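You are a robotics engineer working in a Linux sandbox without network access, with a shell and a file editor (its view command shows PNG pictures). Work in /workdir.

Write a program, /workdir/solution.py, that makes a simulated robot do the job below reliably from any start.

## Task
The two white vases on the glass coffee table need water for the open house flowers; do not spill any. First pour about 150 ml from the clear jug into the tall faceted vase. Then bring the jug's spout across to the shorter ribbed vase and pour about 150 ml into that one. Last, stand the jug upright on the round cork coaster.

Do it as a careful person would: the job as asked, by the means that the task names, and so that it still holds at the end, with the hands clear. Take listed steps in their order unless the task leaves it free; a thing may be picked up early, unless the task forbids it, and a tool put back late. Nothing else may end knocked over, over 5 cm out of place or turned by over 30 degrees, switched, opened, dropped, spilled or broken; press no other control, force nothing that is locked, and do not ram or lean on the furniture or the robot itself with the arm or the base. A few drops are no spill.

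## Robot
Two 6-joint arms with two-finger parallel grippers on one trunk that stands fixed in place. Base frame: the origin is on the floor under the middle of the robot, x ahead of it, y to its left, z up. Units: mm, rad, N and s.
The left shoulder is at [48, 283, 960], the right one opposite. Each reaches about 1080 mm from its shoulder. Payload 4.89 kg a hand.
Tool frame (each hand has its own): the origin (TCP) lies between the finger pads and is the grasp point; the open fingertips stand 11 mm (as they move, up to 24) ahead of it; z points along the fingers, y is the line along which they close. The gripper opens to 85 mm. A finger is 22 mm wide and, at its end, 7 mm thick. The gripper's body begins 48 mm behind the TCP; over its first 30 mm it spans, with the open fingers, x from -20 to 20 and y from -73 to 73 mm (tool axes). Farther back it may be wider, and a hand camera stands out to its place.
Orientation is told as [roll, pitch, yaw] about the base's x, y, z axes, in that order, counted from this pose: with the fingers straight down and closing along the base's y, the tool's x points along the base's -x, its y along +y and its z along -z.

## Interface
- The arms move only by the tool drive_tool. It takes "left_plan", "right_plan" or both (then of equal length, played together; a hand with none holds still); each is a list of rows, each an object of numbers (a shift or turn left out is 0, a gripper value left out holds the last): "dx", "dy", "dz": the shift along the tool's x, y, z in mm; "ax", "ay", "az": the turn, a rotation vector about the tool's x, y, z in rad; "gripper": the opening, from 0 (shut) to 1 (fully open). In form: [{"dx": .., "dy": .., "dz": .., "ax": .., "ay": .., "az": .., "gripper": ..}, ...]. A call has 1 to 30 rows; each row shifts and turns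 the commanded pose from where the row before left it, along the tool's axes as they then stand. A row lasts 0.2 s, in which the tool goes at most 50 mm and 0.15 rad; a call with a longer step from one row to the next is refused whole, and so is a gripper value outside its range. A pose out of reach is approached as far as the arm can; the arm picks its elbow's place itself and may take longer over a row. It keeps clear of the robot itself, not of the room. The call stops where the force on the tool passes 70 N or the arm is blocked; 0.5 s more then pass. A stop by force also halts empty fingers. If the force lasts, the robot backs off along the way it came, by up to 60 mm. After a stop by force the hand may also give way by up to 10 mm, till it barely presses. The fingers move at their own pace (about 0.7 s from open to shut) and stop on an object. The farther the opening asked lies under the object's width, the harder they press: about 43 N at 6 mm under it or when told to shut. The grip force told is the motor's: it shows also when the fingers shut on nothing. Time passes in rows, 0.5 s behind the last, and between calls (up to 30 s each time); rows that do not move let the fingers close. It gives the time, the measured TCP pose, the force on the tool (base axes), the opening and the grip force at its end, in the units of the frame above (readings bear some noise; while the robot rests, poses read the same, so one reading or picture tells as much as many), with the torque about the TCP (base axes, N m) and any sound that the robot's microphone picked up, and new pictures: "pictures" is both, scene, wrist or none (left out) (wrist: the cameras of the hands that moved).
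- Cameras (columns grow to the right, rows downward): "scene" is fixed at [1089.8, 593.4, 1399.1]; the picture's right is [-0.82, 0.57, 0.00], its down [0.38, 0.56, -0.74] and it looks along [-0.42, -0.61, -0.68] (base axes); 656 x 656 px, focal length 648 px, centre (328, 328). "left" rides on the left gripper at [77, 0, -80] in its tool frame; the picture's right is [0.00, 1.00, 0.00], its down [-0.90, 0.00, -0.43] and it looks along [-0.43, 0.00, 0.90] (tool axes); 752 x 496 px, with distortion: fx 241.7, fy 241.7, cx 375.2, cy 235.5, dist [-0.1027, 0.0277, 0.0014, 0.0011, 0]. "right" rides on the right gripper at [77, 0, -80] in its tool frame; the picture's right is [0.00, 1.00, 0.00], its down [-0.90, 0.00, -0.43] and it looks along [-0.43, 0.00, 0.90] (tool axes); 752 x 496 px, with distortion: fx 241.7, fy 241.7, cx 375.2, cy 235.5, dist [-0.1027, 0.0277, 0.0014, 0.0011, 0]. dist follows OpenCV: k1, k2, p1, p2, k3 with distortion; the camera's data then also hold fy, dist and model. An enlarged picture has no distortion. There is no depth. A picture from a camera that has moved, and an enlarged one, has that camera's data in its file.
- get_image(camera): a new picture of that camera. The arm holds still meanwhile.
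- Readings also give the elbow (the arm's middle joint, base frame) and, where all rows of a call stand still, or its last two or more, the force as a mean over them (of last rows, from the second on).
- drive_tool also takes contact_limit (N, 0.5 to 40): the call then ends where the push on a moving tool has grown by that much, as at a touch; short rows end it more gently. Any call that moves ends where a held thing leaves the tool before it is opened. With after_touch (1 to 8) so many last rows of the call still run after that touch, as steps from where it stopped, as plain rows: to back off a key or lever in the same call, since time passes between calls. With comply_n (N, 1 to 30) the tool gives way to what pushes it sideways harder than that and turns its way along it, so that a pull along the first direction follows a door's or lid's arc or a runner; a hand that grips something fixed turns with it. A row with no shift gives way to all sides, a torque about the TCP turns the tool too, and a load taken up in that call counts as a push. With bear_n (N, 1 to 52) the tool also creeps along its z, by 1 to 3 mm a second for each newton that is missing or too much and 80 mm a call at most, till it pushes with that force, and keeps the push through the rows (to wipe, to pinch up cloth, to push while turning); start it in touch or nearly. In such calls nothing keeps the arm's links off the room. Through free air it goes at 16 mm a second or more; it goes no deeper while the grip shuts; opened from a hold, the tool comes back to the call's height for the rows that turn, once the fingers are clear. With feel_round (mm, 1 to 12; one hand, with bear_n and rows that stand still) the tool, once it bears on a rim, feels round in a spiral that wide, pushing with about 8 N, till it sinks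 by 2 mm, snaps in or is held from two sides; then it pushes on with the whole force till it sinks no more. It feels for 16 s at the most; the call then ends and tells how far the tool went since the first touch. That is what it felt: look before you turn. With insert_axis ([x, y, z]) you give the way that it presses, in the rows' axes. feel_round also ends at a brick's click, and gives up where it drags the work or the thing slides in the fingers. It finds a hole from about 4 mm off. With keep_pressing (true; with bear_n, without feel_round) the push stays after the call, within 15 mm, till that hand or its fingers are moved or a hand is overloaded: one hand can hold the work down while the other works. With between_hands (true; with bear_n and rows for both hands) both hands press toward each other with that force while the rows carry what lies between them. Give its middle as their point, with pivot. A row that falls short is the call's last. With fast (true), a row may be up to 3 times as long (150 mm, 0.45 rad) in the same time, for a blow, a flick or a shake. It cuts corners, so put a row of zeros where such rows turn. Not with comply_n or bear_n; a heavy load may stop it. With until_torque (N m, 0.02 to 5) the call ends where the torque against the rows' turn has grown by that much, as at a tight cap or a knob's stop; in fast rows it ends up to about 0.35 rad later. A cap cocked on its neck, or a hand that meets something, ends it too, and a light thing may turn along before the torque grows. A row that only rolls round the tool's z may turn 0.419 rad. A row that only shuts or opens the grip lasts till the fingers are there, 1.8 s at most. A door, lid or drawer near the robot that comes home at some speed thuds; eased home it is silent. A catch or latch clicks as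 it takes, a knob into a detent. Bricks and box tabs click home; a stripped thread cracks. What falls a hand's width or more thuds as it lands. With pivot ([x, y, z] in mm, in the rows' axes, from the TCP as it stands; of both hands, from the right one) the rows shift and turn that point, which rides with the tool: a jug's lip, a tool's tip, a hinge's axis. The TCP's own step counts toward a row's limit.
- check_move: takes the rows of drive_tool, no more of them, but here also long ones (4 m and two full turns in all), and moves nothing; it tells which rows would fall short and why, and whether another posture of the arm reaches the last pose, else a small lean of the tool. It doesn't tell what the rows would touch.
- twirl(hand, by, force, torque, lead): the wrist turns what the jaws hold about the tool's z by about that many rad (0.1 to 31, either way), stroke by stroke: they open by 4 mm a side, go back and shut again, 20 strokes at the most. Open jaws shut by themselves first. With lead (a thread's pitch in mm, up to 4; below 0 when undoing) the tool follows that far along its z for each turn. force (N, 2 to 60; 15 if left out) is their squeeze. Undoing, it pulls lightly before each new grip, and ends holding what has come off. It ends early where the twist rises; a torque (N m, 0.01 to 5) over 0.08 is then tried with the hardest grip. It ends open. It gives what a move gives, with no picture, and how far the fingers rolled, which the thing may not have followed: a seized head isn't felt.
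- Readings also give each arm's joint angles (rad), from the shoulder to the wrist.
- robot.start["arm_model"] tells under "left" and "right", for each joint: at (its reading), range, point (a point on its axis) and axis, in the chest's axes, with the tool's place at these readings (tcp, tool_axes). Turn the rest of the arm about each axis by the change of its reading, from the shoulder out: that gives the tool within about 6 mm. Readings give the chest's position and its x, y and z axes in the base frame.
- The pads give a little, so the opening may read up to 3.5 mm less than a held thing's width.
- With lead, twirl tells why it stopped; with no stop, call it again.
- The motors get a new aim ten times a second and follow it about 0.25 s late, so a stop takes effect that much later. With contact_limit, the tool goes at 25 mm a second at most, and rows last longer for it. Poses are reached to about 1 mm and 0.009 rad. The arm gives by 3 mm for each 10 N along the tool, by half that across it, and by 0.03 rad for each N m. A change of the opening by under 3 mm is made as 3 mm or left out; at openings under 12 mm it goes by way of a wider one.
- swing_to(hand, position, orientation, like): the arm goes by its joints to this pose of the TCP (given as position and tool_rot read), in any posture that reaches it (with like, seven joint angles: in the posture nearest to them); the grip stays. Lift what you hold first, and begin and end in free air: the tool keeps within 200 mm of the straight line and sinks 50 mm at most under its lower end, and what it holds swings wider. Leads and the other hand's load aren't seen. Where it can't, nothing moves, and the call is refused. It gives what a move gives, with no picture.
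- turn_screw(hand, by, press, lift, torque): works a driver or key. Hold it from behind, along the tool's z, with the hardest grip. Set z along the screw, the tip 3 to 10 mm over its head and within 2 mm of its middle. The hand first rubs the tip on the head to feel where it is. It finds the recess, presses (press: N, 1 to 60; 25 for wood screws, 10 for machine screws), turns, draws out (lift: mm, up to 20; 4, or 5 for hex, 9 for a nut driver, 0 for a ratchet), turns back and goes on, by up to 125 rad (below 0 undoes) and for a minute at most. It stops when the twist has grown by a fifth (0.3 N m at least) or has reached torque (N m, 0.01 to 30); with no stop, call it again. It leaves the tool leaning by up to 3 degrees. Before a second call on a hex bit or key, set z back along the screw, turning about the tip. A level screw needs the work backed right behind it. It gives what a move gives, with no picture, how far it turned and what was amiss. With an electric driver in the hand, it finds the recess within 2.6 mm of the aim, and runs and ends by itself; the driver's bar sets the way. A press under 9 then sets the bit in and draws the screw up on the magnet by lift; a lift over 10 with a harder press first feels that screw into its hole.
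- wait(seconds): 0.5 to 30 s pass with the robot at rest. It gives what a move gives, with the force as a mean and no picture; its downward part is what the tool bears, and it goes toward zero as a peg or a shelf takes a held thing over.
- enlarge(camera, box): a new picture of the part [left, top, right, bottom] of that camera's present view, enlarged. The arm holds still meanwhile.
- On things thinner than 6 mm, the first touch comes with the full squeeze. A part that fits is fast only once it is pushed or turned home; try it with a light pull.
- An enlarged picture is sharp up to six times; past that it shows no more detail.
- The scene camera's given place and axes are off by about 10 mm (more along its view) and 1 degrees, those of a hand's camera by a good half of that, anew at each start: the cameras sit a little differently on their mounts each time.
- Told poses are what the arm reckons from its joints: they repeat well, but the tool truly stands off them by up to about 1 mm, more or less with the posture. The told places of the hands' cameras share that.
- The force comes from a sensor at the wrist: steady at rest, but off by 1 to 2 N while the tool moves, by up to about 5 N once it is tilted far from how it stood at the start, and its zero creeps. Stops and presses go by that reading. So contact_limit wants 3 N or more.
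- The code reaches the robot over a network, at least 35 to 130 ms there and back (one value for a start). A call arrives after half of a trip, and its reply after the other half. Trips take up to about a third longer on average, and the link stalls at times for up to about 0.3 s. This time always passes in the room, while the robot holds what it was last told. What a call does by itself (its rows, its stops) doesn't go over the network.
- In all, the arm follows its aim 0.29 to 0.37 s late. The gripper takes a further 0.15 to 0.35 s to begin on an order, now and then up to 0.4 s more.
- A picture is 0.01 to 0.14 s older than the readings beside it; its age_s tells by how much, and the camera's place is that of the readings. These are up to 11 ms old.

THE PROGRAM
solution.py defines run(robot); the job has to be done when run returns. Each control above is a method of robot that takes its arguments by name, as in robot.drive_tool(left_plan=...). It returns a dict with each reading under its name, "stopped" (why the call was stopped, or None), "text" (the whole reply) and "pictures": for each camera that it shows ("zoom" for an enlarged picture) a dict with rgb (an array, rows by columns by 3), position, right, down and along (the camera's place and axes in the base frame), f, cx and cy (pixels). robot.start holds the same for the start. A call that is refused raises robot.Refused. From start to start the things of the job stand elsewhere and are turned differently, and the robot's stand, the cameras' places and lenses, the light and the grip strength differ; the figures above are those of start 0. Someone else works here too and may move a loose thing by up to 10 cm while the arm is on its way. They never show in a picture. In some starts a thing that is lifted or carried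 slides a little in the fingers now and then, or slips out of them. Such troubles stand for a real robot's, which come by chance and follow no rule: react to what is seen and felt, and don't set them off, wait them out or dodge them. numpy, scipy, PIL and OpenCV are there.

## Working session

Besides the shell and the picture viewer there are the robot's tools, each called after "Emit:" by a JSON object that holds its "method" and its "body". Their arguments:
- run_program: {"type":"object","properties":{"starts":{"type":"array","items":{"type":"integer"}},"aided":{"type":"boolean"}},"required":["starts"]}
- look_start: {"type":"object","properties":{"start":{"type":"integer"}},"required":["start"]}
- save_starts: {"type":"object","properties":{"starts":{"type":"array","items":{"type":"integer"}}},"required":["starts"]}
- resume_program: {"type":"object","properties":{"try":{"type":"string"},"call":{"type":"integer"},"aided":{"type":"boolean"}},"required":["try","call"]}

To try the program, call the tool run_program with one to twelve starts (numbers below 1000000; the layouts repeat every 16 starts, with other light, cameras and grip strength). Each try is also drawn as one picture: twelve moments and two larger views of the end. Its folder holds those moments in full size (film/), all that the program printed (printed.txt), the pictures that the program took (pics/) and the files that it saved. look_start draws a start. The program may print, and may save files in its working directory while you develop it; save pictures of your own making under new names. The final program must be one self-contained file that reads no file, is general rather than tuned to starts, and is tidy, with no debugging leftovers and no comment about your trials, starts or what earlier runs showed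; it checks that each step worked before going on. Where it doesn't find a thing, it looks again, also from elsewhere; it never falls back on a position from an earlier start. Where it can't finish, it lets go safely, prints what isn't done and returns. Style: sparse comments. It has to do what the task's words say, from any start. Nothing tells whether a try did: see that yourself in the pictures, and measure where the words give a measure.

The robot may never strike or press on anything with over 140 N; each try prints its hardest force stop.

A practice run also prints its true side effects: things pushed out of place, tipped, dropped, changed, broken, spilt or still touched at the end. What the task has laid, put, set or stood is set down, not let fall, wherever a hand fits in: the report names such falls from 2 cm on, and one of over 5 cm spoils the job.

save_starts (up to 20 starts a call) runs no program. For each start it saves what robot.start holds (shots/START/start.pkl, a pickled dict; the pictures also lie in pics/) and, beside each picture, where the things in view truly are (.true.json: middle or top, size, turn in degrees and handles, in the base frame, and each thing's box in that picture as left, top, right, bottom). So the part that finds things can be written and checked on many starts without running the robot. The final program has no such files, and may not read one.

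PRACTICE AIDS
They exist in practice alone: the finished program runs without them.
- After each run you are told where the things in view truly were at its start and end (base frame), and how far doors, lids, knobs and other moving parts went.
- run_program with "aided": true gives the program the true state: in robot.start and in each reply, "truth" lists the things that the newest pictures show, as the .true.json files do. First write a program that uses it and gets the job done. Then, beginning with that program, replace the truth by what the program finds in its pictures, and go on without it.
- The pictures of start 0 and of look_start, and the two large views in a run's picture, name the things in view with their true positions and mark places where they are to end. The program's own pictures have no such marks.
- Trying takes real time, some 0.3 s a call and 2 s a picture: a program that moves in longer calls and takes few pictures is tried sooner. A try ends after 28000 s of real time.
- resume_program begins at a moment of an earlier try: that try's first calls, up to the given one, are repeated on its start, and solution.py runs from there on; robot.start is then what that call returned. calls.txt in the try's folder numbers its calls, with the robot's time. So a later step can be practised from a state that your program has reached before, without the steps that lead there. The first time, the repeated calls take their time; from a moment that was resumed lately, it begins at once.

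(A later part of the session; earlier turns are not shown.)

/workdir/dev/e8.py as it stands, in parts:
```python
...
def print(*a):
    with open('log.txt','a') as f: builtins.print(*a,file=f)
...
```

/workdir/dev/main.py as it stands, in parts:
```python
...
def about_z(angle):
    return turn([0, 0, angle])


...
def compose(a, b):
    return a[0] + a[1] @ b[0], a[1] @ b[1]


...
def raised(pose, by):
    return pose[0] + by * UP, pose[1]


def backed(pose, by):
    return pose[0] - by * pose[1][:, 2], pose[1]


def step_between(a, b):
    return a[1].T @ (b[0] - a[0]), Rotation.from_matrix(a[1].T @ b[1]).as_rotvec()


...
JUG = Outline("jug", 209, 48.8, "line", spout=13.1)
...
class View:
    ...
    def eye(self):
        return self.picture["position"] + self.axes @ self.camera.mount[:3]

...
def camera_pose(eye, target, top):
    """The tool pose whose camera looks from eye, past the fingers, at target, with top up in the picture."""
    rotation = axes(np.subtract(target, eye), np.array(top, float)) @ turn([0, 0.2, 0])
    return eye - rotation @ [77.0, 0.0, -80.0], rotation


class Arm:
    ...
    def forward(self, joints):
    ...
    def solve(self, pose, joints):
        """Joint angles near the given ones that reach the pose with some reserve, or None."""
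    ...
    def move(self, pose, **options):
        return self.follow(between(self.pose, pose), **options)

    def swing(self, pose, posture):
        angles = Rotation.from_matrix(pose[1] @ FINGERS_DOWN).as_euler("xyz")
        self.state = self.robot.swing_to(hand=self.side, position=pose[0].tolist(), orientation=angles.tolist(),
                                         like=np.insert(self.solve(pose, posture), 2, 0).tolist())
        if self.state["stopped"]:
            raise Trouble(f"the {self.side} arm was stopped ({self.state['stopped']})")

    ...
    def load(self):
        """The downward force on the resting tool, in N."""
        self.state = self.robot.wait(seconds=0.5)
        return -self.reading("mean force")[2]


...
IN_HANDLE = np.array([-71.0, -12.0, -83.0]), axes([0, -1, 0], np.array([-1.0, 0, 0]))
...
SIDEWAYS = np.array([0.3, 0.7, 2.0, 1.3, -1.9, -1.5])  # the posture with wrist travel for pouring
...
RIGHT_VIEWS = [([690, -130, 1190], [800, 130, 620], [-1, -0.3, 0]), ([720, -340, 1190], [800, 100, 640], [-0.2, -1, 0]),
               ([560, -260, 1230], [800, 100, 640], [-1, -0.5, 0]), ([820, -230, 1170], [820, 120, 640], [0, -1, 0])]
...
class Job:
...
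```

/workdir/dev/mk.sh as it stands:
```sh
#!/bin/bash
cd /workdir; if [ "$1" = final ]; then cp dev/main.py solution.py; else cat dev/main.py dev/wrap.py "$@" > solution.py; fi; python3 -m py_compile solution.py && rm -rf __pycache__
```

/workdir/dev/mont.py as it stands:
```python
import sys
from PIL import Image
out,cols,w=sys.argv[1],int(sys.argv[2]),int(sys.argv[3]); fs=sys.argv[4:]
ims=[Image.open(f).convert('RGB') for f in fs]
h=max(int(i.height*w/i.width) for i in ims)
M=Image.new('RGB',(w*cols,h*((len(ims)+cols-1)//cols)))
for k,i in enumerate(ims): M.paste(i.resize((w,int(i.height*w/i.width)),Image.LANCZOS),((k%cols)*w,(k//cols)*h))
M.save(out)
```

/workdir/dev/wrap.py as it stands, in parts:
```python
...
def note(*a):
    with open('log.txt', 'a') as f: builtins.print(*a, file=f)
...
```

Emit:
{"method": "run_program", "body": {"starts": [34,35,36,37,38,39,40,41], "aided": true}}

```text
start 34: the program ran to its end; ended at 228 s after 184 calls; force stops 0; side effects: spilled 349 ml or g; jug is still touched; something was spilt; picture: runs/013_start34/film.png
truly, at the start (base frame, mm): water jug middle [780.0, 324.0, 565.0], turned -90.0 degrees; tall faceted vase middle [1067.0, 305.0, 603.0], turned -90.0 degrees; ribbed vase middle [972.0, 194.0, 561.0], turned -90.0 degrees; coaster top [750.0, 85.0, 466.0], turned 5.0 degrees
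truly, at the end (base frame, mm): water jug middle [651.0, -18.0, 860.0], turned -137.0 degrees; tall faceted vase middle [1067.0, 305.0, 603.0], turned -90.0 degrees; ribbed vase middle [972.0, 194.0, 561.0], turned -90.0 degrees; coaster top [750.0, 85.0, 466.0], turned 5.0 degrees
truly, parts that move: boxwood sprigs turns from -10 (shut) to 10 (open) degrees: 0 at the start, 0 to 0.1 on the way, 0.1 at the end

start 35: the program ran to its end; ended at 64 s after 47 calls; force stops 0; side effects: none; picture: runs/013_start35/film.png
truly, at the start (base frame, mm): water jug middle [601.0, 449.0, 565.0], turned 102.0 degrees; tall faceted vase middle [924.0, 157.0, 603.0], turned 6.0 degrees; ribbed vase middle [773.0, 76.0, 561.0], turned -90.0 degrees; coaster top [555.0, 28.0, 466.0], turned 17.0 degrees
truly, at the end (base frame, mm): water jug middle [599.0, 403.0, 565.0], turned -116.0 degrees; tall faceted vase middle [924.0, 157.0, 603.0], turned 6.0 degrees; ribbed vase middle [773.0, 76.0, 561.0], turned -90.0 degrees; coaster top [555.0, 28.0, 466.0], turned 17.0 degrees; boxwood sprigs middle [859.0, 446.0, 648.0], turned to 0.2 degrees (shut -10.0, open 10.0); potted boxwood middle [863.0, 445.0, 519.0], turned -90.0 degrees
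truly, parts that move: boxwood sprigs turns from -10 (shut) to 10 (open) degrees: 0 at the start, 0 to 0.2 on the way, 0.2 at the end
^^^^^^^^^^^^^^^^^^^^^^^^^^^^^
  File "solution.py", line 375, in move
    return self.follow(between(self.pose, pose), **options)
           ~~~~~~~~~~~^^^^^^^^^^^^^^^^^^^^^^^^^^^^^^^^^^^^^
  File "solution.py", line 371, in follow
    raise Trouble(f"the {self.side} arm did not get to its pose ({stopped or 'out of reach'})")
<run_path>.Trouble: the left arm did not get to its pose (out of reach)

start 36: the program ran to its end; ended at 245 s after 176 calls; force stops 0; side effects: spilled 218 ml or g; jug is still touched; something was spilt; picture: runs/013_start36/film.png
truly, at the start (base frame, mm): water jug middle [706.0, 233.0, 565.0], turned 6.0 degrees; tall faceted vase middle [1017.0, 13.0, 603.0], turned -90.0 degrees; ribbed vase middle [922.0, -98.0, 561.0], turned -90.0 degrees; coaster top [708.0, -285.0, 466.0], turned -177.0 degrees
truly, at the end (base frame, mm): water jug middle [656.0, -11.0, 862.0], turned -136.0 degrees; tall faceted vase middle [1017.0, 13.0, 603.0], turned -90.0 degrees; ribbed vase middle [922.0, -98.0, 561.0], turned -90.0 degrees; coaster top [708.0, -285.0, 466.0], turned -177.0 degrees
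truly, parts that move: boxwood sprigs turns from -10 (shut) to 10 (open) degrees: 0 at the start, 0 to 0.2 on the way, 0.2 at the end

start 37: the program ran to its end; ended at 218 s after 166 calls; force stops 0; side effects: spilled 60 ml or g; jug is still touched; something was spilt; picture: runs/013_start37/film.png
truly, at the start (base frame, mm): water jug middle [654.0, 206.0, 565.0], turned -90.0 degrees; tall faceted vase middle [941.0, 187.0, 603.0], turned -90.0 degrees; ribbed vase middle [846.0, 76.0, 561.0], turned -90.0 degrees; coaster top [621.0, -83.0, 466.0], turned -150.0 degrees
truly, at the end (base frame, mm): water jug middle [653.0, -14.0, 857.0], turned -134.0 degrees; tall faceted vase middle [941.0, 187.0, 603.0], turned -90.0 degrees; ribbed vase middle [846.0, 76.0, 561.0], turned -90.0 degrees; coaster top [621.0, -83.0, 466.0], turned -150.0 degrees; coaster middle [621.0, -83.0, 463.0], turned -150.0 degrees; wire star middle [914.0, -195.0, 600.0], turned -90.0 degrees
truly, parts that move: boxwood sprigs turns from -10 (shut) to 10 (open) degrees: 0 at the start, 0 to 0.1 on the way, 0.1 at the end

start 38: the program ran to its end; ended at 208 s after 167 calls; force stops 0; side effects: jug is still touched; picture: runs/013_start38/film.png
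truly, at the start (base frame, mm): water jug middle [599.0, 156.0, 565.0], turned -90.0 degrees; tall faceted vase middle [886.0, 137.0, 603.0], turned -90.0 degrees; ribbed vase middle [791.0, 26.0, 561.0], turned -90.0 degrees; coaster top [569.0, -40.0, 466.0], turned -90.0 degrees
truly, at the end (base frame, mm): water jug middle [656.0, -32.0, 867.0], turned -135.0 degrees; tall faceted vase middle [886.0, 137.0, 603.0], turned -90.0 degrees; ribbed vase middle [791.0, 26.0, 561.0], turned -90.0 degrees; coaster top [569.0, -40.0, 466.0], turned -90.0 degrees; wire star middle [859.0, -245.0, 600.0], turned -90.0 degrees; coaster middle [569.0, -40.0, 463.0], turned -90.0 degrees
truly, parts that move: boxwood sprigs turns from -10 (shut) to 10 (open) degrees: 0 at the start, 0 to 0.1 on the way, 0.1 at the end

start 39: the program ran to its end; ended at 65 s after 84 calls; force stops 0; side effects: none; picture: runs/013_start39/film.png
truly, at the start (base frame, mm): water jug middle [778.0, 315.0, 565.0], turned -17.0 degrees; tall faceted vase middle [1045.0, 82.0, 603.0], turned -168.0 degrees; ribbed vase middle [918.0, -67.0, 561.0], turned -179.0 degrees; coaster top [698.0, -184.0, 466.0], turned 114.0 degrees
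truly, at the end (base frame, mm): water jug middle [778.0, 315.0, 565.0], turned -17.0 degrees; tall faceted vase middle [1045.0, 82.0, 603.0], turned -168.0 degrees; ribbed vase middle [918.0, -67.0, 561.0], turned -179.0 degrees; coaster top [698.0, -184.0, 466.0], turned 114.0 degrees
        ~~~~^^^^^^^
  File "solution.py", line 786, in _run
    job = Job(robot); job.survey(); job.pick_up()
                      ~~~~~~~~~~^^
  File "solution.py", line 756, in f
    r = orig(self, *a, **k); after(self, r, *a, **k); return r
  File "solution.py", line 474, in survey
    raise Trouble("the views of the table do not agree")
<run_path>.Trouble: the views of the table do not agree

start 40: the program ran to its end; ended at 231 s after 185 calls; force stops 0; side effects: spilled 395 ml or g; jug is still touched; something was spilt; picture: runs/013_start40/film.png
truly, at the start (base frame, mm): water jug middle [715.0, 206.0, 565.0], turned -90.0 degrees; tall faceted vase middle [1002.0, 187.0, 603.0], turned -90.0 degrees; ribbed vase middle [907.0, 76.0, 561.0], turned -90.0 degrees; coaster top [680.0, -20.0, 466.0], turned 180.0 degrees
truly, at the end (base frame, mm): water jug middle [654.0, -16.0, 861.0], turned -137.0 degrees; tall faceted vase middle [1002.0, 187.0, 603.0], turned -90.0 degrees; ribbed vase middle [907.0, 76.0, 561.0], turned -90.0 degrees; coaster top [680.0, -20.0, 466.0], turned 180.0 degrees; coaster middle [680.0, -20.0, 463.0], turned 180.0 degrees
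truly, parts that move: boxwood sprigs turns from -10 (shut) to 10 (open) degrees: 0 at the start, 0 to 0.1 on the way, 0.1 at the end

start 41: the program ran to its end; ended at 263 s after 205 calls; force stops 0; side effects: spilled 107 ml or g; jug is still touched; something was spilt; picture: runs/013_start41/film.png
truly, at the start (base frame, mm): water jug middle [730.0, 292.0, 565.0], turned -90.0 degrees; tall faceted vase middle [1017.0, 273.0, 603.0], turned -90.0 degrees; ribbed vase middle [922.0, 162.0, 561.0], turned -90.0 degrees; coaster top [695.0, -18.0, 466.0], turned 3.0 degrees
truly, at the end (base frame, mm): water jug middle [654.0, -15.0, 859.0], turned -136.0 degrees; tall faceted vase middle [1017.0, 273.0, 603.0], turned -90.0 degrees; ribbed vase middle [922.0, 162.0, 561.0], turned -90.0 degrees; coaster top [695.0, -18.0, 466.0], turned 3.0 degrees; coaster middle [695.0, -18.0, 463.0], turned 3.0 degrees
truly, parts that move: boxwood sprigs turns from -10 (shut) to 10 (open) degrees: 0 at the start, 0 to 0.1 on the way, 0.1 at the end
```

```bash
cd /workdir; python3 - <<'E'
import pickle,numpy as np
np.set_printoptions(precision=1,suppress=True,linewidth=200)
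for s in (34,36,37,38,40,41):
    L=pickle.load(open(f'runs/013_start{s}/L.pkl','rb')); print(s)
    seg=[]
    for r in L:
        if r[0]=='m': seg.append([])
        else: seg[-1].append(r[1:])
    for g in seg[:-1]:
        g=np.array(g); print('  %.2f %.2f'%(g[0,1],g[-1,1]),'%.0f'%g[0,2],(g[0,2]-g[:,2]).round().astype(int),g[-1,3])
E
grep -v sight runs/013_start35/log.txt | cut -c1-200 | head -12; grep -v "^ *File\|^    " runs/013_start39/log.txt | cut -c1-150 | head -22; grep -h hold runs/013*/log.txt
```

```text
34
  61.98 61.98 1808 [ 0 -2 -2 -2 -1  2  1  1  2 -3  0 -2 -2  2  2  1  1  5] 72.7
  65.88 65.88 1784 [ 0 -4 -2 -4 -1 -3 -3  1  1  3  2 -1  0 -3 -4 -4 -2  1] 72.7
  69.43 69.43 1813 [ 0  7 16 17 21 23 23 23 29 28 28 30 31 34 35 35 38 40] 72.7
  71.15 71.15 1738 [ 0 11 20 32 40 37 38 40 36 40 40 41 39 40 40 38 38 36] 72.7
  74.47 74.47 1680 [ 0 19 29 41 44 51 55 60 65 64 65 67 69 73 75 75 75 75] 72.7
  76.88 76.88 1602 [ 0 13 23 33 38 42 46 47 47 50 47 50 51 54 49 49 50 50] 72.7
  80.83 80.95 1522 [ 0 22 36 48 50 56 62 64 65 68 65 68 65 64 65 69 69 69] 73.2
36
  62.60 62.60 1475 [  0 -10 -11 -13 -14 -11 -11  -9 -11  -9  -4  -7  -6  -7  -5  -8  -9  -8] 72.8
  65.63 65.63 1458 [  0   0   0   1   1   1  -2 -10  -6  -7  -7  -3  -7  -5 -10  -4  -8  -9] 72.8
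  69.81 69.81 1509 [ 0  1 -2 -4 -6 -4 -6 -5 -3 -2 -4 -4 -7 -7 -5 -2  0 -5] 72.8
  73.50 73.50 1528 [ 0 13 23 29 34 38 42 37 38 37 43 44 40 42 42 40 42 45] 72.5
  76.94 76.94 1534 [ 0 21 33 42 44 52 54 59 62 59 64 66 69 66 67 68 70 69] 72.5
  79.16 79.11 1321 [ 0 10 18 24 30 33 34 38 38 39 39 42 39 40 40 42 40 45] 72.5
37
  62.33 62.33 1265 [ 0  3  1  2  4  1  2  6  4 -1  2  0 -2 -3 -3 -2  1  3] 77.2
  66.71 66.71 1250 [ 0  0 -3 -1 -1  3  1  3  3  3  3  2  1 -1  0  3 -2  1] 77.6
  70.95 70.95 1295 [ 0 23 36 48 54 63 63 68 73 70 71 71 69 73 71 73 74 74] 77.6
  73.69 73.69 1150 [ 0 13 22 33 39 45 48 49 55 55 52 53 55 56 56 55 60 60] 77.6
  78.48 78.48 1076 [ 0 28 42 54 58 60 67 66 69 69 73 73 69 72 71 75 73 72] 78.0
  82.32 82.32 940 [ 0 14 30 35 38 38 44 45 47 47 48 47 44 45 46 46 48 52] 78.0
38
  64.12 64.12 1781 [ 0  0  0  4  1 -2 -3 -3 -2 -5 -6 -2 -5 -3 -5 -4 -5 -5] 74.8
  65.29 65.29 1666 [ 0  8 15 22 22 24 27 29 29 30 33 34 34 33 33 35 32 34] 74.8
  69.91 69.97 1690 [ 0 30 47 61 70 77 78 84 88 86 88 89 88 88 90 91 95 93] 74.8
  73.83 73.84 1550 [ 0 23 40 49 59 64 69 76 75 77 81 82 80 83 83 84 84 87] 74.8
  77.57 77.57 1432 [ 0 20 31 42 51 54 56 59 60 59 61 61 62 66 63 65 62 62] 75.2
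  80.79 80.85 1413 [ 0 22 38 43 48 53 55 59 58 62 63 63 64 65 63 65 64 62] 75.2
40
  63.02 63.02 1560 [ 0  5 -1  2  2  2  3  5  4  4  3  5  5  6  4  5  5  5] 72.6
  66.24 66.24 1566 [  0  -3  -5  -5  -7  -9  -6  -3  -7  -5  -9  -9  -9 -12 -14 -13 -11 -10] 72.6
  69.49 69.49 1610 [ 0  9 13 15 22 27 29 31 31 33 29 31 30 32 33 35 35 39] 72.6
  73.44 73.56 1468 [ 0 24 38 48 56 61 64 71 75 76 78 75 80 77 81 80 84 86] 72.6
  76.63 76.63 1405 [ 0 19 31 34 40 42 47 48 49 55 53 53 55 53 46 47 49 50] 72.6
  80.57 80.57 1282 [ 0 21 39 43 49 53 61 57 62 60 64 65 65 67 68 70 71 73] 72.6
  82.19 82.25 1207 [ 0  8 12 12 15 16 19 18 19 23 23 24 28 28 29 25 27 29] 72.6
41
  61.93 61.93 1361 [ 0  1  1 -1  2  1  3  4  0  6  3  2  5  6  3  7  7  9] 72.4
  64.23 64.23 1337 [ 0  0  3  3  2  3  3 -1 -3 -2 -1  2  4  4  2 -4 -2 -6] 72.4
  67.72 67.72 1359 [ 0  2 -3 -1  4  3 -1  1  5  2  5  3  4  8  5  5 10  4] 72.4
  70.30 70.36 1385 [ 0 -1  1  1 -5  0  3 -2  1  1  6  5  7  2  4  3  5  5] 72.4
  72.64 72.64 1356 [ 0  9  8 11  7  7  1  3  1  6  5  0  1 -1  2  4  6  2] 72.4
  76.05 76.05 1285 [ 0 23 28 40 47 54 59 58 65 70 68 70 73 67 73 76 73 72] 72.4
  78.05 78.05 1223 [ 0 15 23 31 39 42 39 42 46 42 42 44 44 45 39 42 43 40] 72.4
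  80.46 80.46 1183 [ 0 13 20 30 34 37 43 44 41 46 42 46 39 40 41 46 44 49] 72.4
calib 0.55 {'jug': 'lr', 'tall': 'lrsl', 'ribb': 'lrlr', 'coas': 'lrslr'} [-1.35  1.62 -0.51 -0.06 -0.16  0.29] [-2.53  4.07 -0.32 -0.09 -0.39 -0.39] [-5.92  3.8  13.35 -0.7  -0.16 -0.3 ]
place jug [608.2 425.3 668.8] [  0.    0.  -78.5] ERR [ 2.07  0.28 -0.17] -0.5
place tall faceted vase [924.  157.1 741.3] [ 0.   0.  -7.1] ERR [-0.05  0.14  0.27] 
place ribbed vase [773.7  77.5 658.2] [ 0.   0.  -8.9] ERR [0.72 1.5  1.19] 
place coaster [557.3  29.9 465.9] [ 0.   0.  -5.6] ERR [ 2.27  1.95 -0.12] 
grip 23.7 55 55.2 [ 0.1 -0.4  0.3]
grip 33.5 0 22.0 [-1.8  1.1  0.1]
grip 49.1 55 55.6 [-0.2  0.   0.2]
MOVED jug [611.3 426.7 668.8] [ 0.  0. 64.]
grip 58.7 25 25.6 [ 1.   0.  -4.2]
Traceback (most recent call last):
  File "solution.py", line 781, in run
   sight left jug 28.0 0.99 [ 9.75 -0.84  3.52] [10.19 -0.39] [ -1.2  -0.8 162.8]
calib 1.33 {'jug': 'lslr', 'tall': 'lrslr', 'ribb': 'lrslr', 'coas': 'lrslr'} [ 0.21 -4.44  2.93  0.12  0.31  0.05] [ 1.98  4.83  9.14 -0.13 -0.28 -0.
   sight left jug 28.0 0.98 [10.07 -0.8   3.09] [10.45 -0.4 ] [ -1.7  -1.  162.8]
hold 53.9 [ 3.1 -1.1 -2.8] [ 0.   0.2 -0.4] open 72.5
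hold 66.7 [ 2.7 -2.3 -2.2] [0.9 0.2 0. ] open 72.7
hold 228.4 [ 1.6 -4.6 -1.1] [0.8 0.4 0.4] open 73.2
hold 84.3 [-1.3 -0.6 -2.2] [-0.4  1.2 -2. ] open 72.8
hold 96.5 [-1.8 -4.2 -3.2] [ 0.1  2.6 -1.4] open 72.8
hold 245.0 [-2.2 -5.3 -4. ] [ 0.3  2.8 -2.1] open 72.5
hold 55.8 [-2.7 -2.6  3.5] [-0.6  0.9 -0.7] open 77.2
hold 67.5 [-1.4 -4.5  2.3] [-0.2  0.7 -2. ] open 77.2
hold 217.8 [-2.5 -6.   4.5] [-0.8  0.6 -2.7] open 78.0
hold 53.3 [ 1.5 -2.2 -0.9] [ 0.3  1.  -0.7] open 74.5
hold 64.8 [ 8.2  8.4 -7.3] [ 0.8 -0.1 -2.4] open 74.5
hold 207.2 [ 7.8  6.5 -5.8] [ 0.8  0.2 -1.9] open 75.2
hold 54.6 [-0.6 -1.3 -2.1] [-0.4  0.8 -1.5] open 72.6
hold 66.4 [-0.1 -2.7 -1.3] [ 0.4  0.6 -1.1] open 72.6
hold 230.9 [-1.2 -4.5 -1.4] [ 0.1  2.3 -2.2] open 72.6
hold 56.3 [ 3.1 -1.8 -1.4] [0.3 0.3 0. ] open 72.4
hold 69.0 [ 0.4 -0.7 -0. ] [-0.2  1.4 -0.8] open 72.4
hold 262.2 [-0.2 -1.9 -0.2] [-0.1  1.5 -1.3] open 72.8
```

View /workdir/runs/013_start38/film.png

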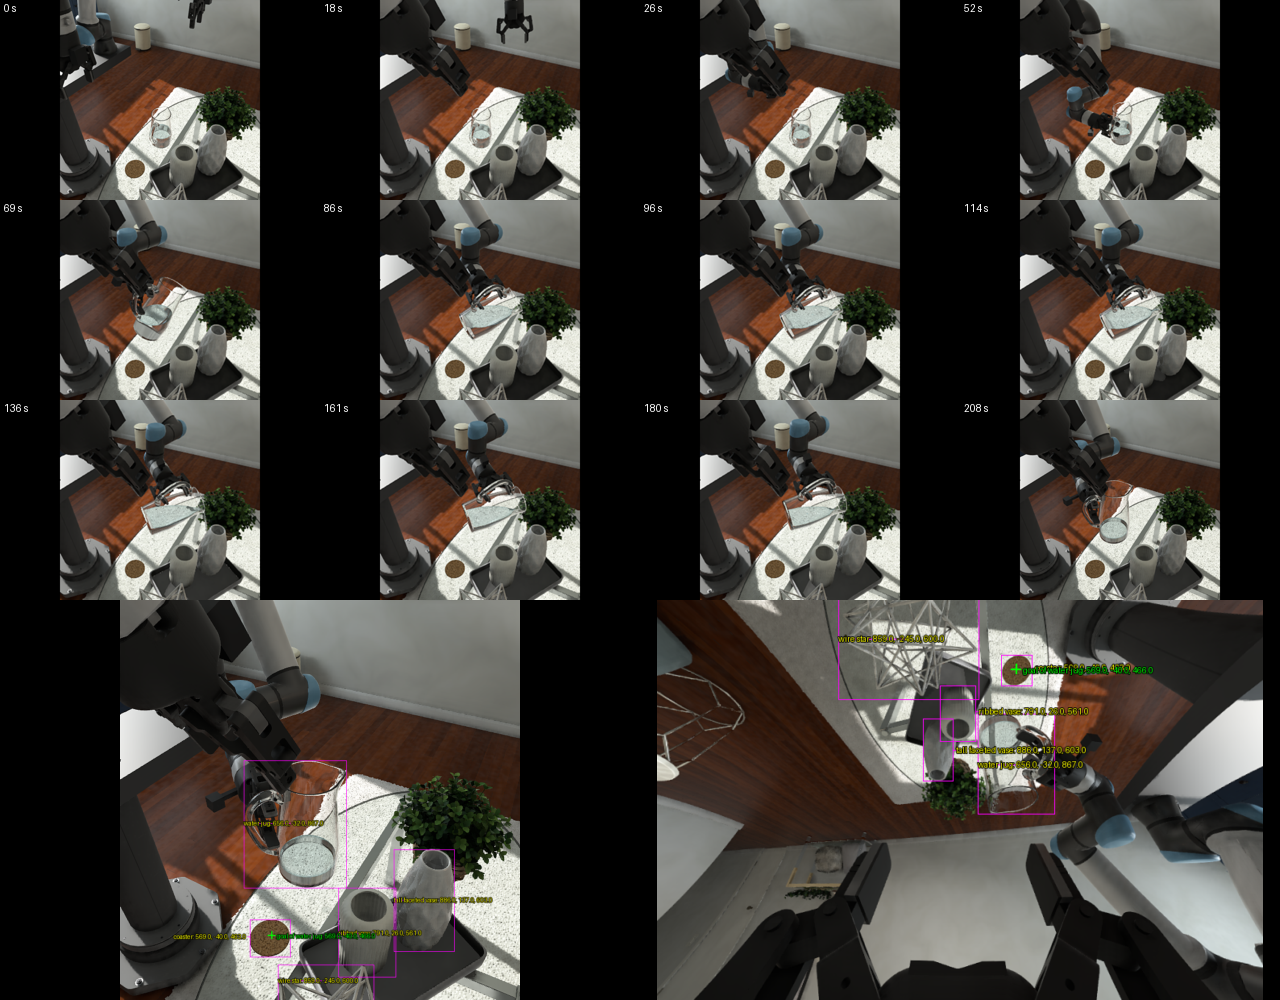

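```bash
cd /workdir && python3 - <<'E'
import pickle,cv2
for k in (66,69,71,75,79,81):
    p=pickle.load(open(f'runs/005_start8/p{k}.pkl','rb')); p=p if 'rgb' in p else p.get('zoom',p)
    cv2.imwrite(f'/tmp/p{k}.png',p['rgb'][...,::-1])
E
python3 dev/mont.py /tmp/m.png 3 600 /tmp/p{66,69,71,75,79,81}.png; ls runs/013_start38/film runs/013_start38/pics | head -70; tail -30 runs/013_start35/calls.txt | tail -4; tail -22 runs/013_start35/log.txt | head -14
```

```text
runs/013_start38/film:
00_0s.png
01_18s.png
02_26s.png
03_52s.png
04_69s.png
05_86s.png
06_96s.png
07_114s.png
08_136s.png
09_161s.png
10_180s.png
11_208s.png

runs/013_start38/pics:
000_left.json
000_left.png
000_right.json
000_right.png
000_scene.json
000_scene.png
002_right.json
002_right.png
005_left.json
005_left.png
006_zoom.json
006_zoom.png
007_zoom.json
007_zoom.png
008_zoom.json
008_zoom.png
009_zoom.json
009_zoom.png
010_zoom.json
010_zoom.png
011_zoom.json
011_zoom.png
012_zoom.json
012_zoom.png
013_zoom.json
013_zoom.png
014_zoom.json
014_zoom.png
015_zoom.json
015_zoom.png
016_zoom.json
016_zoom.png
017_zoom.json
017_zoom.png
020_right.json
020_right.png
022_left.json
022_left.png
023_zoom.json
023_zoom.png
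024_zoom.json
024_zoom.png
026_zoom.json
026_zoom.png
027_zoom.json
027_zoom.png
028_zoom.json
028_zoom.png
029_zoom.json
029_zoom.png
030_zoom.json
030_zoom.png
031_zoom.json
031_zoom.png
032_scene.json
44 58.7 s drive_tool
45 58.9 s enlarge
46 59.1 s enlarge
47 63.7 s drive_tool
   sight right jug 20 0.78 [-2.49 13.54 -9.74] [-0.41 -0.63] [ 0.5 -1.  64.6]
   sight scene jug 20 0.9 [ 0.08 -0.14  0.15] [0.01 0.01] [ 0.4 -0.3 64. ]
Traceback (most recent call last):
  File "solution.py", line 781, in run
    try: _run(robot)
         ~~~~^^^^^^^
  File "solution.py", line 786, in _run
    job = Job(robot); job.survey(); job.pick_up()
                                    ~~~~~~~~~~~^^
  File "solution.py", line 598, in pick_up
    elif self.take_jug():
         ~~~~~~~~~~~~~^^
  File "solution.py", line 584, in take_jug
    if self.hand.move(backed(grasp, 80), contact_limit=8) and not self.has_moved(JUG):Traceback (most recent call last):
  File "<stdin>", line 4, in <module>
KeyError: 'rgb'
Traceback (most recent call last):
  File "/workdir/dev/mont.py", line 4, in <module>
    ims=[Image.open(f).convert('RGB') for f in fs]
         ~~~~~~~~~~^^^
FileNotFoundError: [Errno 2] No such file or directory: '/tmp/p66.png'
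```

View /tmp/m.png

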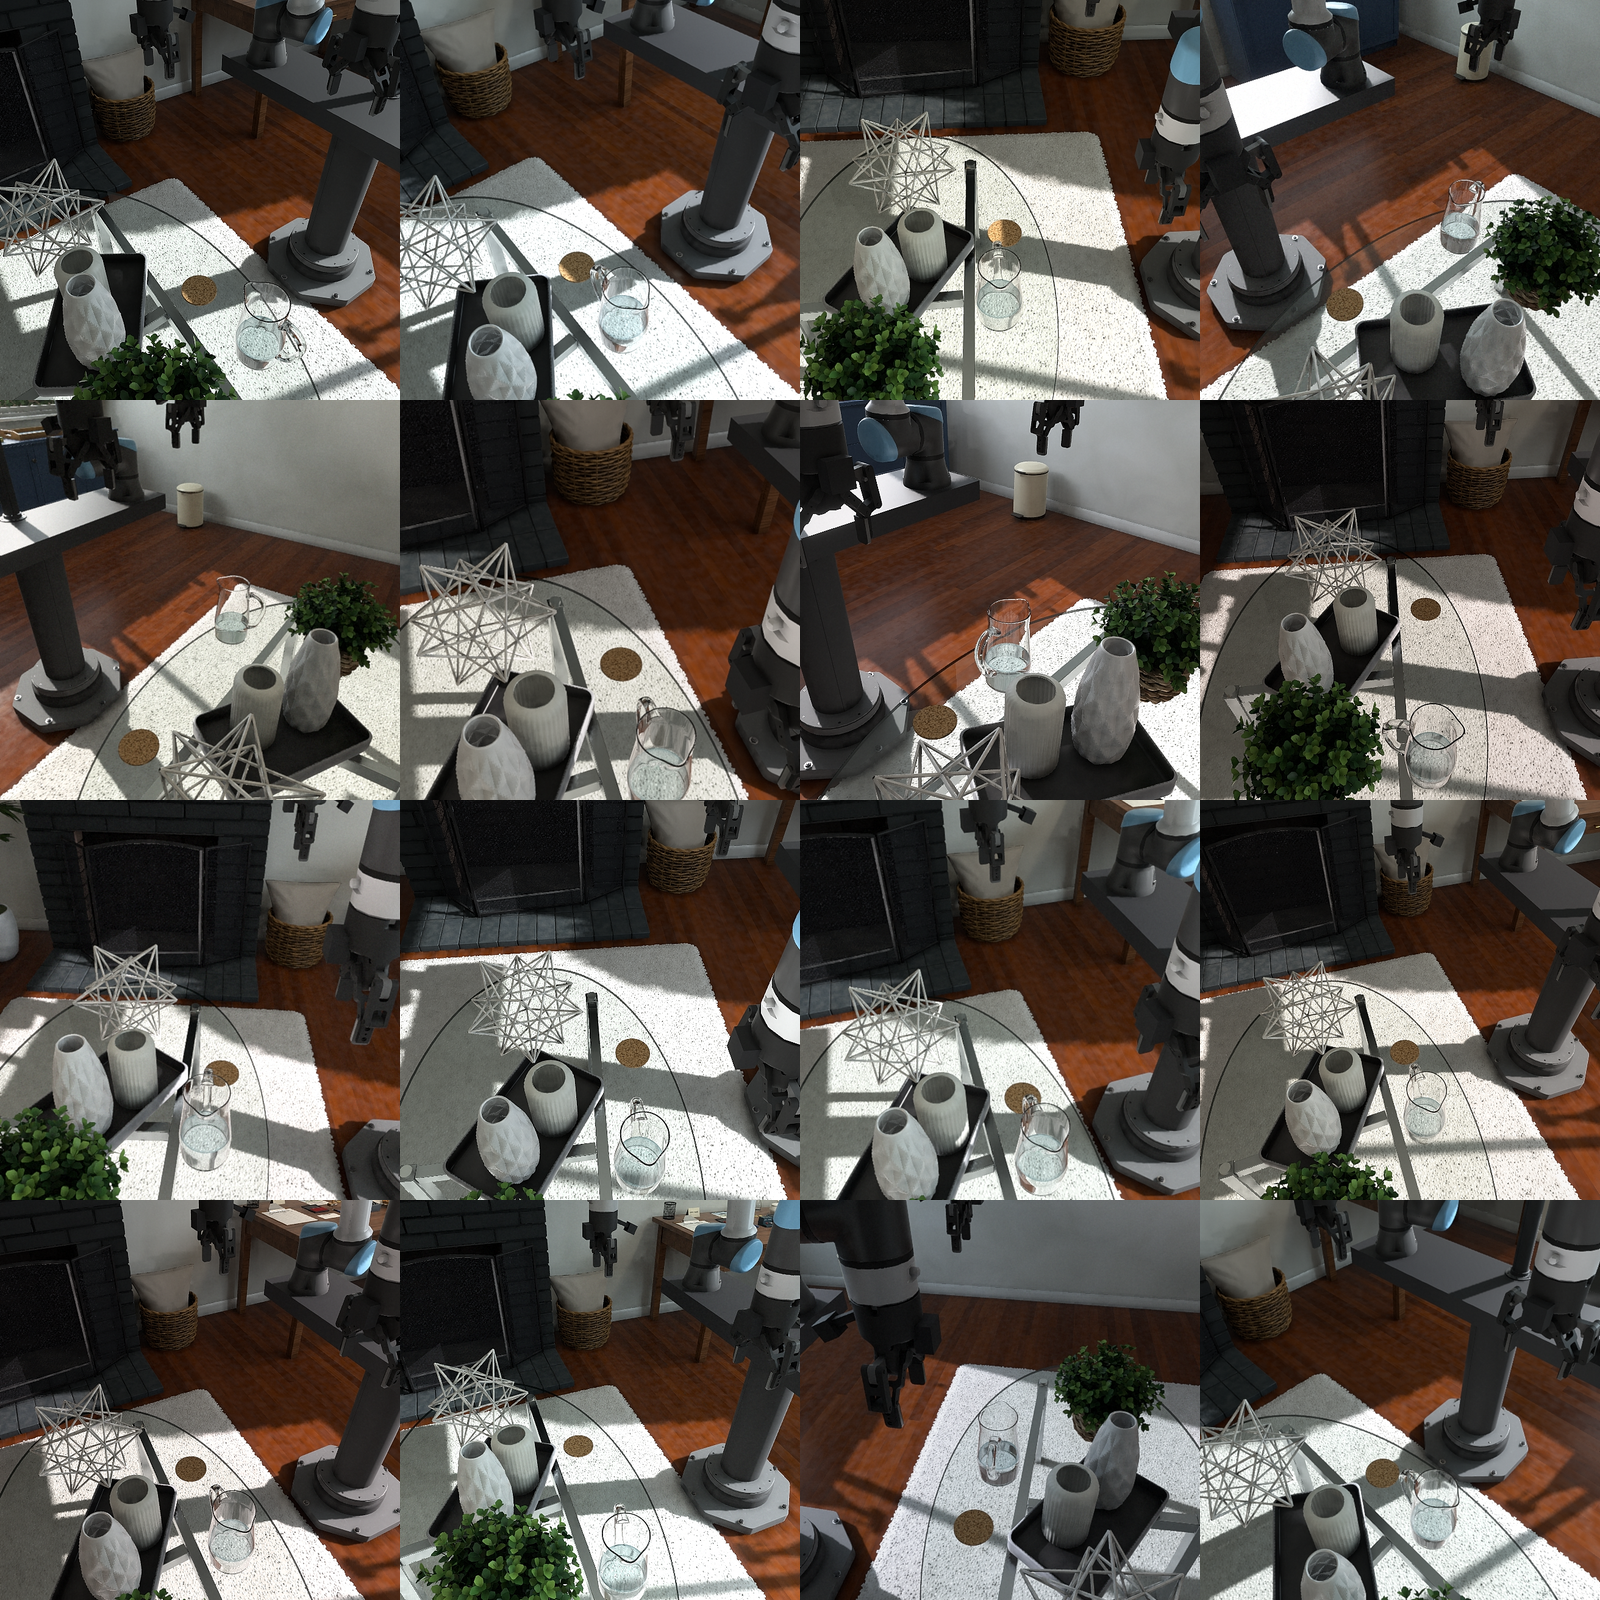

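```bash
cd /workdir && rm /tmp/m.png; python3 - <<'E'
import pickle,cv2
def find(p):
    if isinstance(p,dict):
        if 'rgb' in p: return p
        for v in p.values():
            r=find(v)
            if r is not None: return r
for k in (69,71,75,79):
    p=find(pickle.load(open(f'runs/005_start8/p{k}.pkl','rb')))
    cv2.imwrite(f'/tmp/p{k}.png',p['rgb'][...,::-1])
E
python3 dev/mont.py /tmp/m2.png 2 600 /tmp/p{69,71,75,79}.png
```

```text
(no output)
```

View /tmp/m2.png

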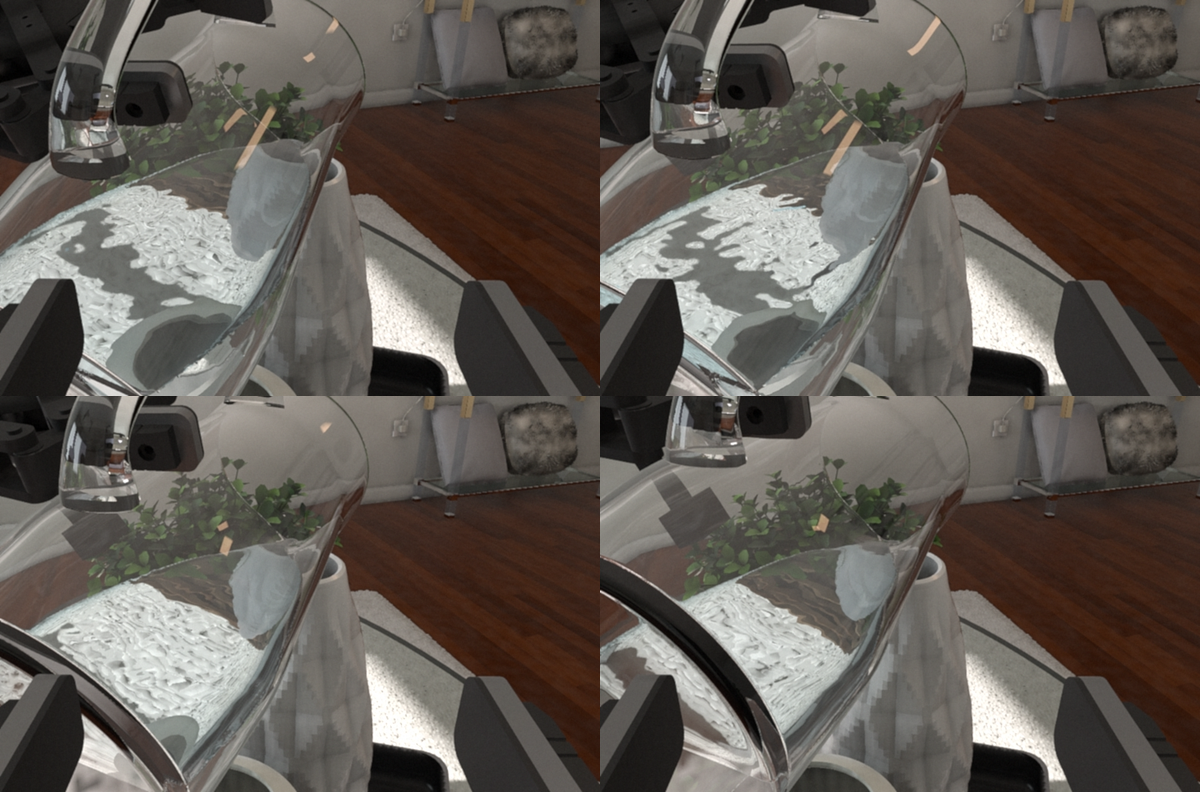

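```bash
cd /workdir && cat > dev/t_flow.py <<'E'
import pickle,numpy as np,sys
from scipy.optimize import least_squares
np.set_printoptions(precision=3,suppress=True,linewidth=200)
runs={s:pickle.load(open(f'/workdir/runs/013_start{s}/L.pkl','rb')) for s in (34,36,37,38,40,41)}
TOT={34:349,36:218,40:395}
def sim(L,k,p,ks,c1,c2,th0,delay,dth=None):
    C=lambda th:-(c1*(th-72)+c2*(th-72)**2)
    V=C(th0); V0=V; t=L[0][1]-delay; th=L[0][2]; out=[]; seg=-1
    def adv(V,th,dt):
        x=V-C(th)
        if x<=0: return V
        kk=k*np.exp(ks*(th-72))
        x=50*((x/50)**(1-p)+(p-1)*kk/50*dt)**(1/(1-p))
        return C(th)+x
    for kind,ts,a,w,o in L:
        if kind=='m':
            V=adv(V,th,ts-delay-t); t=ts-delay; seg+=1; th=a+(dth[seg] if dth is not None and seg<len(dth) else 0)
        else:
            V=adv(V,th,ts-.3-t); t=ts-.3; out.append((seg,V,w))
    return np.array(out),V0-V
def res(x,show=False,fix={}):
    x=x.copy()
    for i,v in fix.items(): x[i]=v
    R=[]
    for i,(s,L) in enumerate(runs.items()):
        o,tot=sim(L,*x[:5],x[6+i],x[5])
        for g in np.unique(o[:,0]):
            m=o[o[:,0]==g]; r=m[:,2]-m[:,1]; n=len(r)
            K=1.5**2*np.eye(n)+1.3**2*np.minimum.outer(np.arange(n),np.arange(n))+1e4
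            R+=list(np.linalg.solve(np.linalg.cholesky(K),r-r[0]))
            if show==2: print((r-r.mean()).round().astype(int))
        if s in TOT: R.append((tot-TOT[s])/10)
        if show: print(s,round(x[6+i],2),round(tot),TOT.get(s))
    return np.array(R)
x0=np.r_[8,1.5,0,30,0,.3,67.8,71,67,63.8,67.7,72.3]
for fix in ({},{1:1.5},{1:1.5,2:0},{1:1.0001},{1:2.}):
    r=least_squares(res,x0,kwargs=dict(fix=fix)); J=r.jac; print(fix,r.x[:6],np.sqrt(np.diag(np.linalg.pinv(J.T@J)))[:6],2*r.cost,len(r.fun)); 
    if len(fix)<2 and fix.get(1,1.5)==1.5: res(r.x,1,fix)
# noise structure from dry segments
D=[]
for s,L in runs.items():
    seg=[]
    for r in L:
        if r[0]=='m': seg.append([])
        else: seg[-1].append(r[3])
    D+=[seg[0]]+[g for g in seg[1:-1] if abs(g[0]-g[3])<4 and s!=38 or 0]
D=np.array(D); print(len(D),[round(np.mean((D[:,k:]-D[:,:-k])**2),1) for k in range(1,12)])
print(np.diff([r[1] for r in runs[34]])[:22])
E
python3 dev/t_flow.py
```

```text
{} [14.51   1.303  0.019 29.572 -0.299  0.257] [0.85  0.077 0.009 0.718 0.055 0.08 ] 828.0658651014091 723
34 68.18 356 349
36 71.19 219 218
37 67.35 416 None
38 64.17 487 None
40 67.97 394 395
41 72.37 217 None
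{1: 1.5} [  13.313 -509.272    0.021   29.729   -0.311    0.157] [0.743 0.    0.01  0.739 0.056 0.057] 832.5917934952565 723
34 68.13 358 349
36 71.14 220 218
37 67.3 417 None
38 64.12 489 None
40 67.92 395 395
41 72.41 214 None
{1: 1.5, 2: 0} [14.432 60.739 87.129 29.998 -0.332  0.163] [0.586   nan 0.    0.768 0.058 0.057] 836.938251021457 723
{1: 1.0001} [ 15.603 852.651   0.013  29.24   -0.281   0.492] [0.581 0.    0.007 0.688 0.053 0.072] 850.8955147814589 723
{1: 2.0} [  9.55  171.703   0.028  30.024  -0.341  -0.002] [0.713   nan 0.014 0.798 0.062 0.047] 859.7763715195723 723
11 [np.float64(8.0), np.float64(9.8), np.float64(11.6), np.float64(14.4), np.float64(15.6), np.float64(17.0), np.float64(17.6), np.float64(18.6), np.float64(19.6), np.float64(20.7), np.float64(24.0)]
[1.1 1.  1.1 1.  1.1 1.1 1.  1.1 1.  1.  1.1 1.  1.1 1.  1.1 1.  1.1 1.  1.5 1.1 1.  1. ]/workdir/dev/t_flow.py:37: RuntimeWarning: invalid value encountered in sqrt
  r=least_squares(res,x0,kwargs=dict(fix=fix)); J=r.jac; print(fix,r.x[:6],np.sqrt(np.diag(np.linalg.pinv(J.T@J)))[:6],2*r.cost,len(r.fun));
```

```bash
cd /workdir && cat > dev/e10.py <<'E'

def _run(robot):
    job = Job(robot); H = job.hand
    job.watcher.move(camera_pose(*RIGHT_VIEWS[1]))
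    first = True
    for xy in [(611, 427), (560, 450), (580, 300), (560, 156), (650, 500), (500, 350), (500, 100)]:
        for h in (35, 50, 65, 80, 95, 108):
            grasp = compose((np.r_[xy, JUG.z], about_z(np.radians(h))), IN_HANDLE); pre = backed(grasp, 80); above = raised(pre, 250)
            qa = H.solve(above, SIDEWAYS); q = None if qa is None else H.solve(pre, qa)
            if first: H.swing(compose((np.r_[700, 300, JUG.z + 250], about_z(1.2)), IN_HANDLE), SIDEWAYS); first = False
            P = [H.pose, above, raised(pre, 60), pre, grasp]
            rows = [dict(zip(("dx", "dy", "dz", "ax", "ay", "az"), np.concatenate(step_between(a, b)).tolist())) for a, b in zip(P, P[1:])]
            r = robot.check_move(left_plan=rows)
            note(xy, h, q, None if q is None else H.forward(q)[2][2:].round().tolist(), r['text'][:330].replace('\n', ' '))
    note({k: v for k, v in r.items() if k != 'text'})
E
dev/mk.sh dev/e10.py
```

```text
(no output)
```

Emit:
{"method": "run_program", "body": {"starts": [35], "aided": true}}

```text
start 35: the program ran to its end; ended at 13 s after 44 calls; force stops 0; side effects: none; picture: runs/014_start35/film.png
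truly, at the start (base frame, mm): water jug middle [601.0, 449.0, 565.0], turned 102.0 degrees; tall faceted vase middle [924.0, 157.0, 603.0], turned 6.0 degrees; ribbed vase middle [773.0, 76.0, 561.0], turned -90.0 degrees; coaster top [555.0, 28.0, 466.0], turned 17.0 degrees
truly, at the end (base frame, mm): water jug middle [601.0, 449.0, 565.0], turned 102.0 degrees; tall faceted vase middle [924.0, 157.0, 603.0], turned 6.0 degrees; ribbed vase middle [773.0, 76.0, 561.0], turned -90.0 degrees; coaster top [555.0, 28.0, 466.0], turned 17.0 degrees; boxwood sprigs middle [859.0, 446.0, 648.0], turned to 0.0 degrees (shut -10.0, open 10.0); grey tray middle [836.0, 100.0, 482.0], turned -123.0 degrees; potted boxwood middle [863.0, 445.0, 519.0], turned -90.0 degrees; coaster middle [555.0, 28.0, 463.0], turned 17.0 degrees; glass coffee table middle [813.0, 165.0, 236.0], turned -90.0 degrees
truly, parts that move: boxwood sprigs turns from -10 (shut) to 10 (open) degrees: 0 at the start, 0 to 0 on the way, 0 at the end
```

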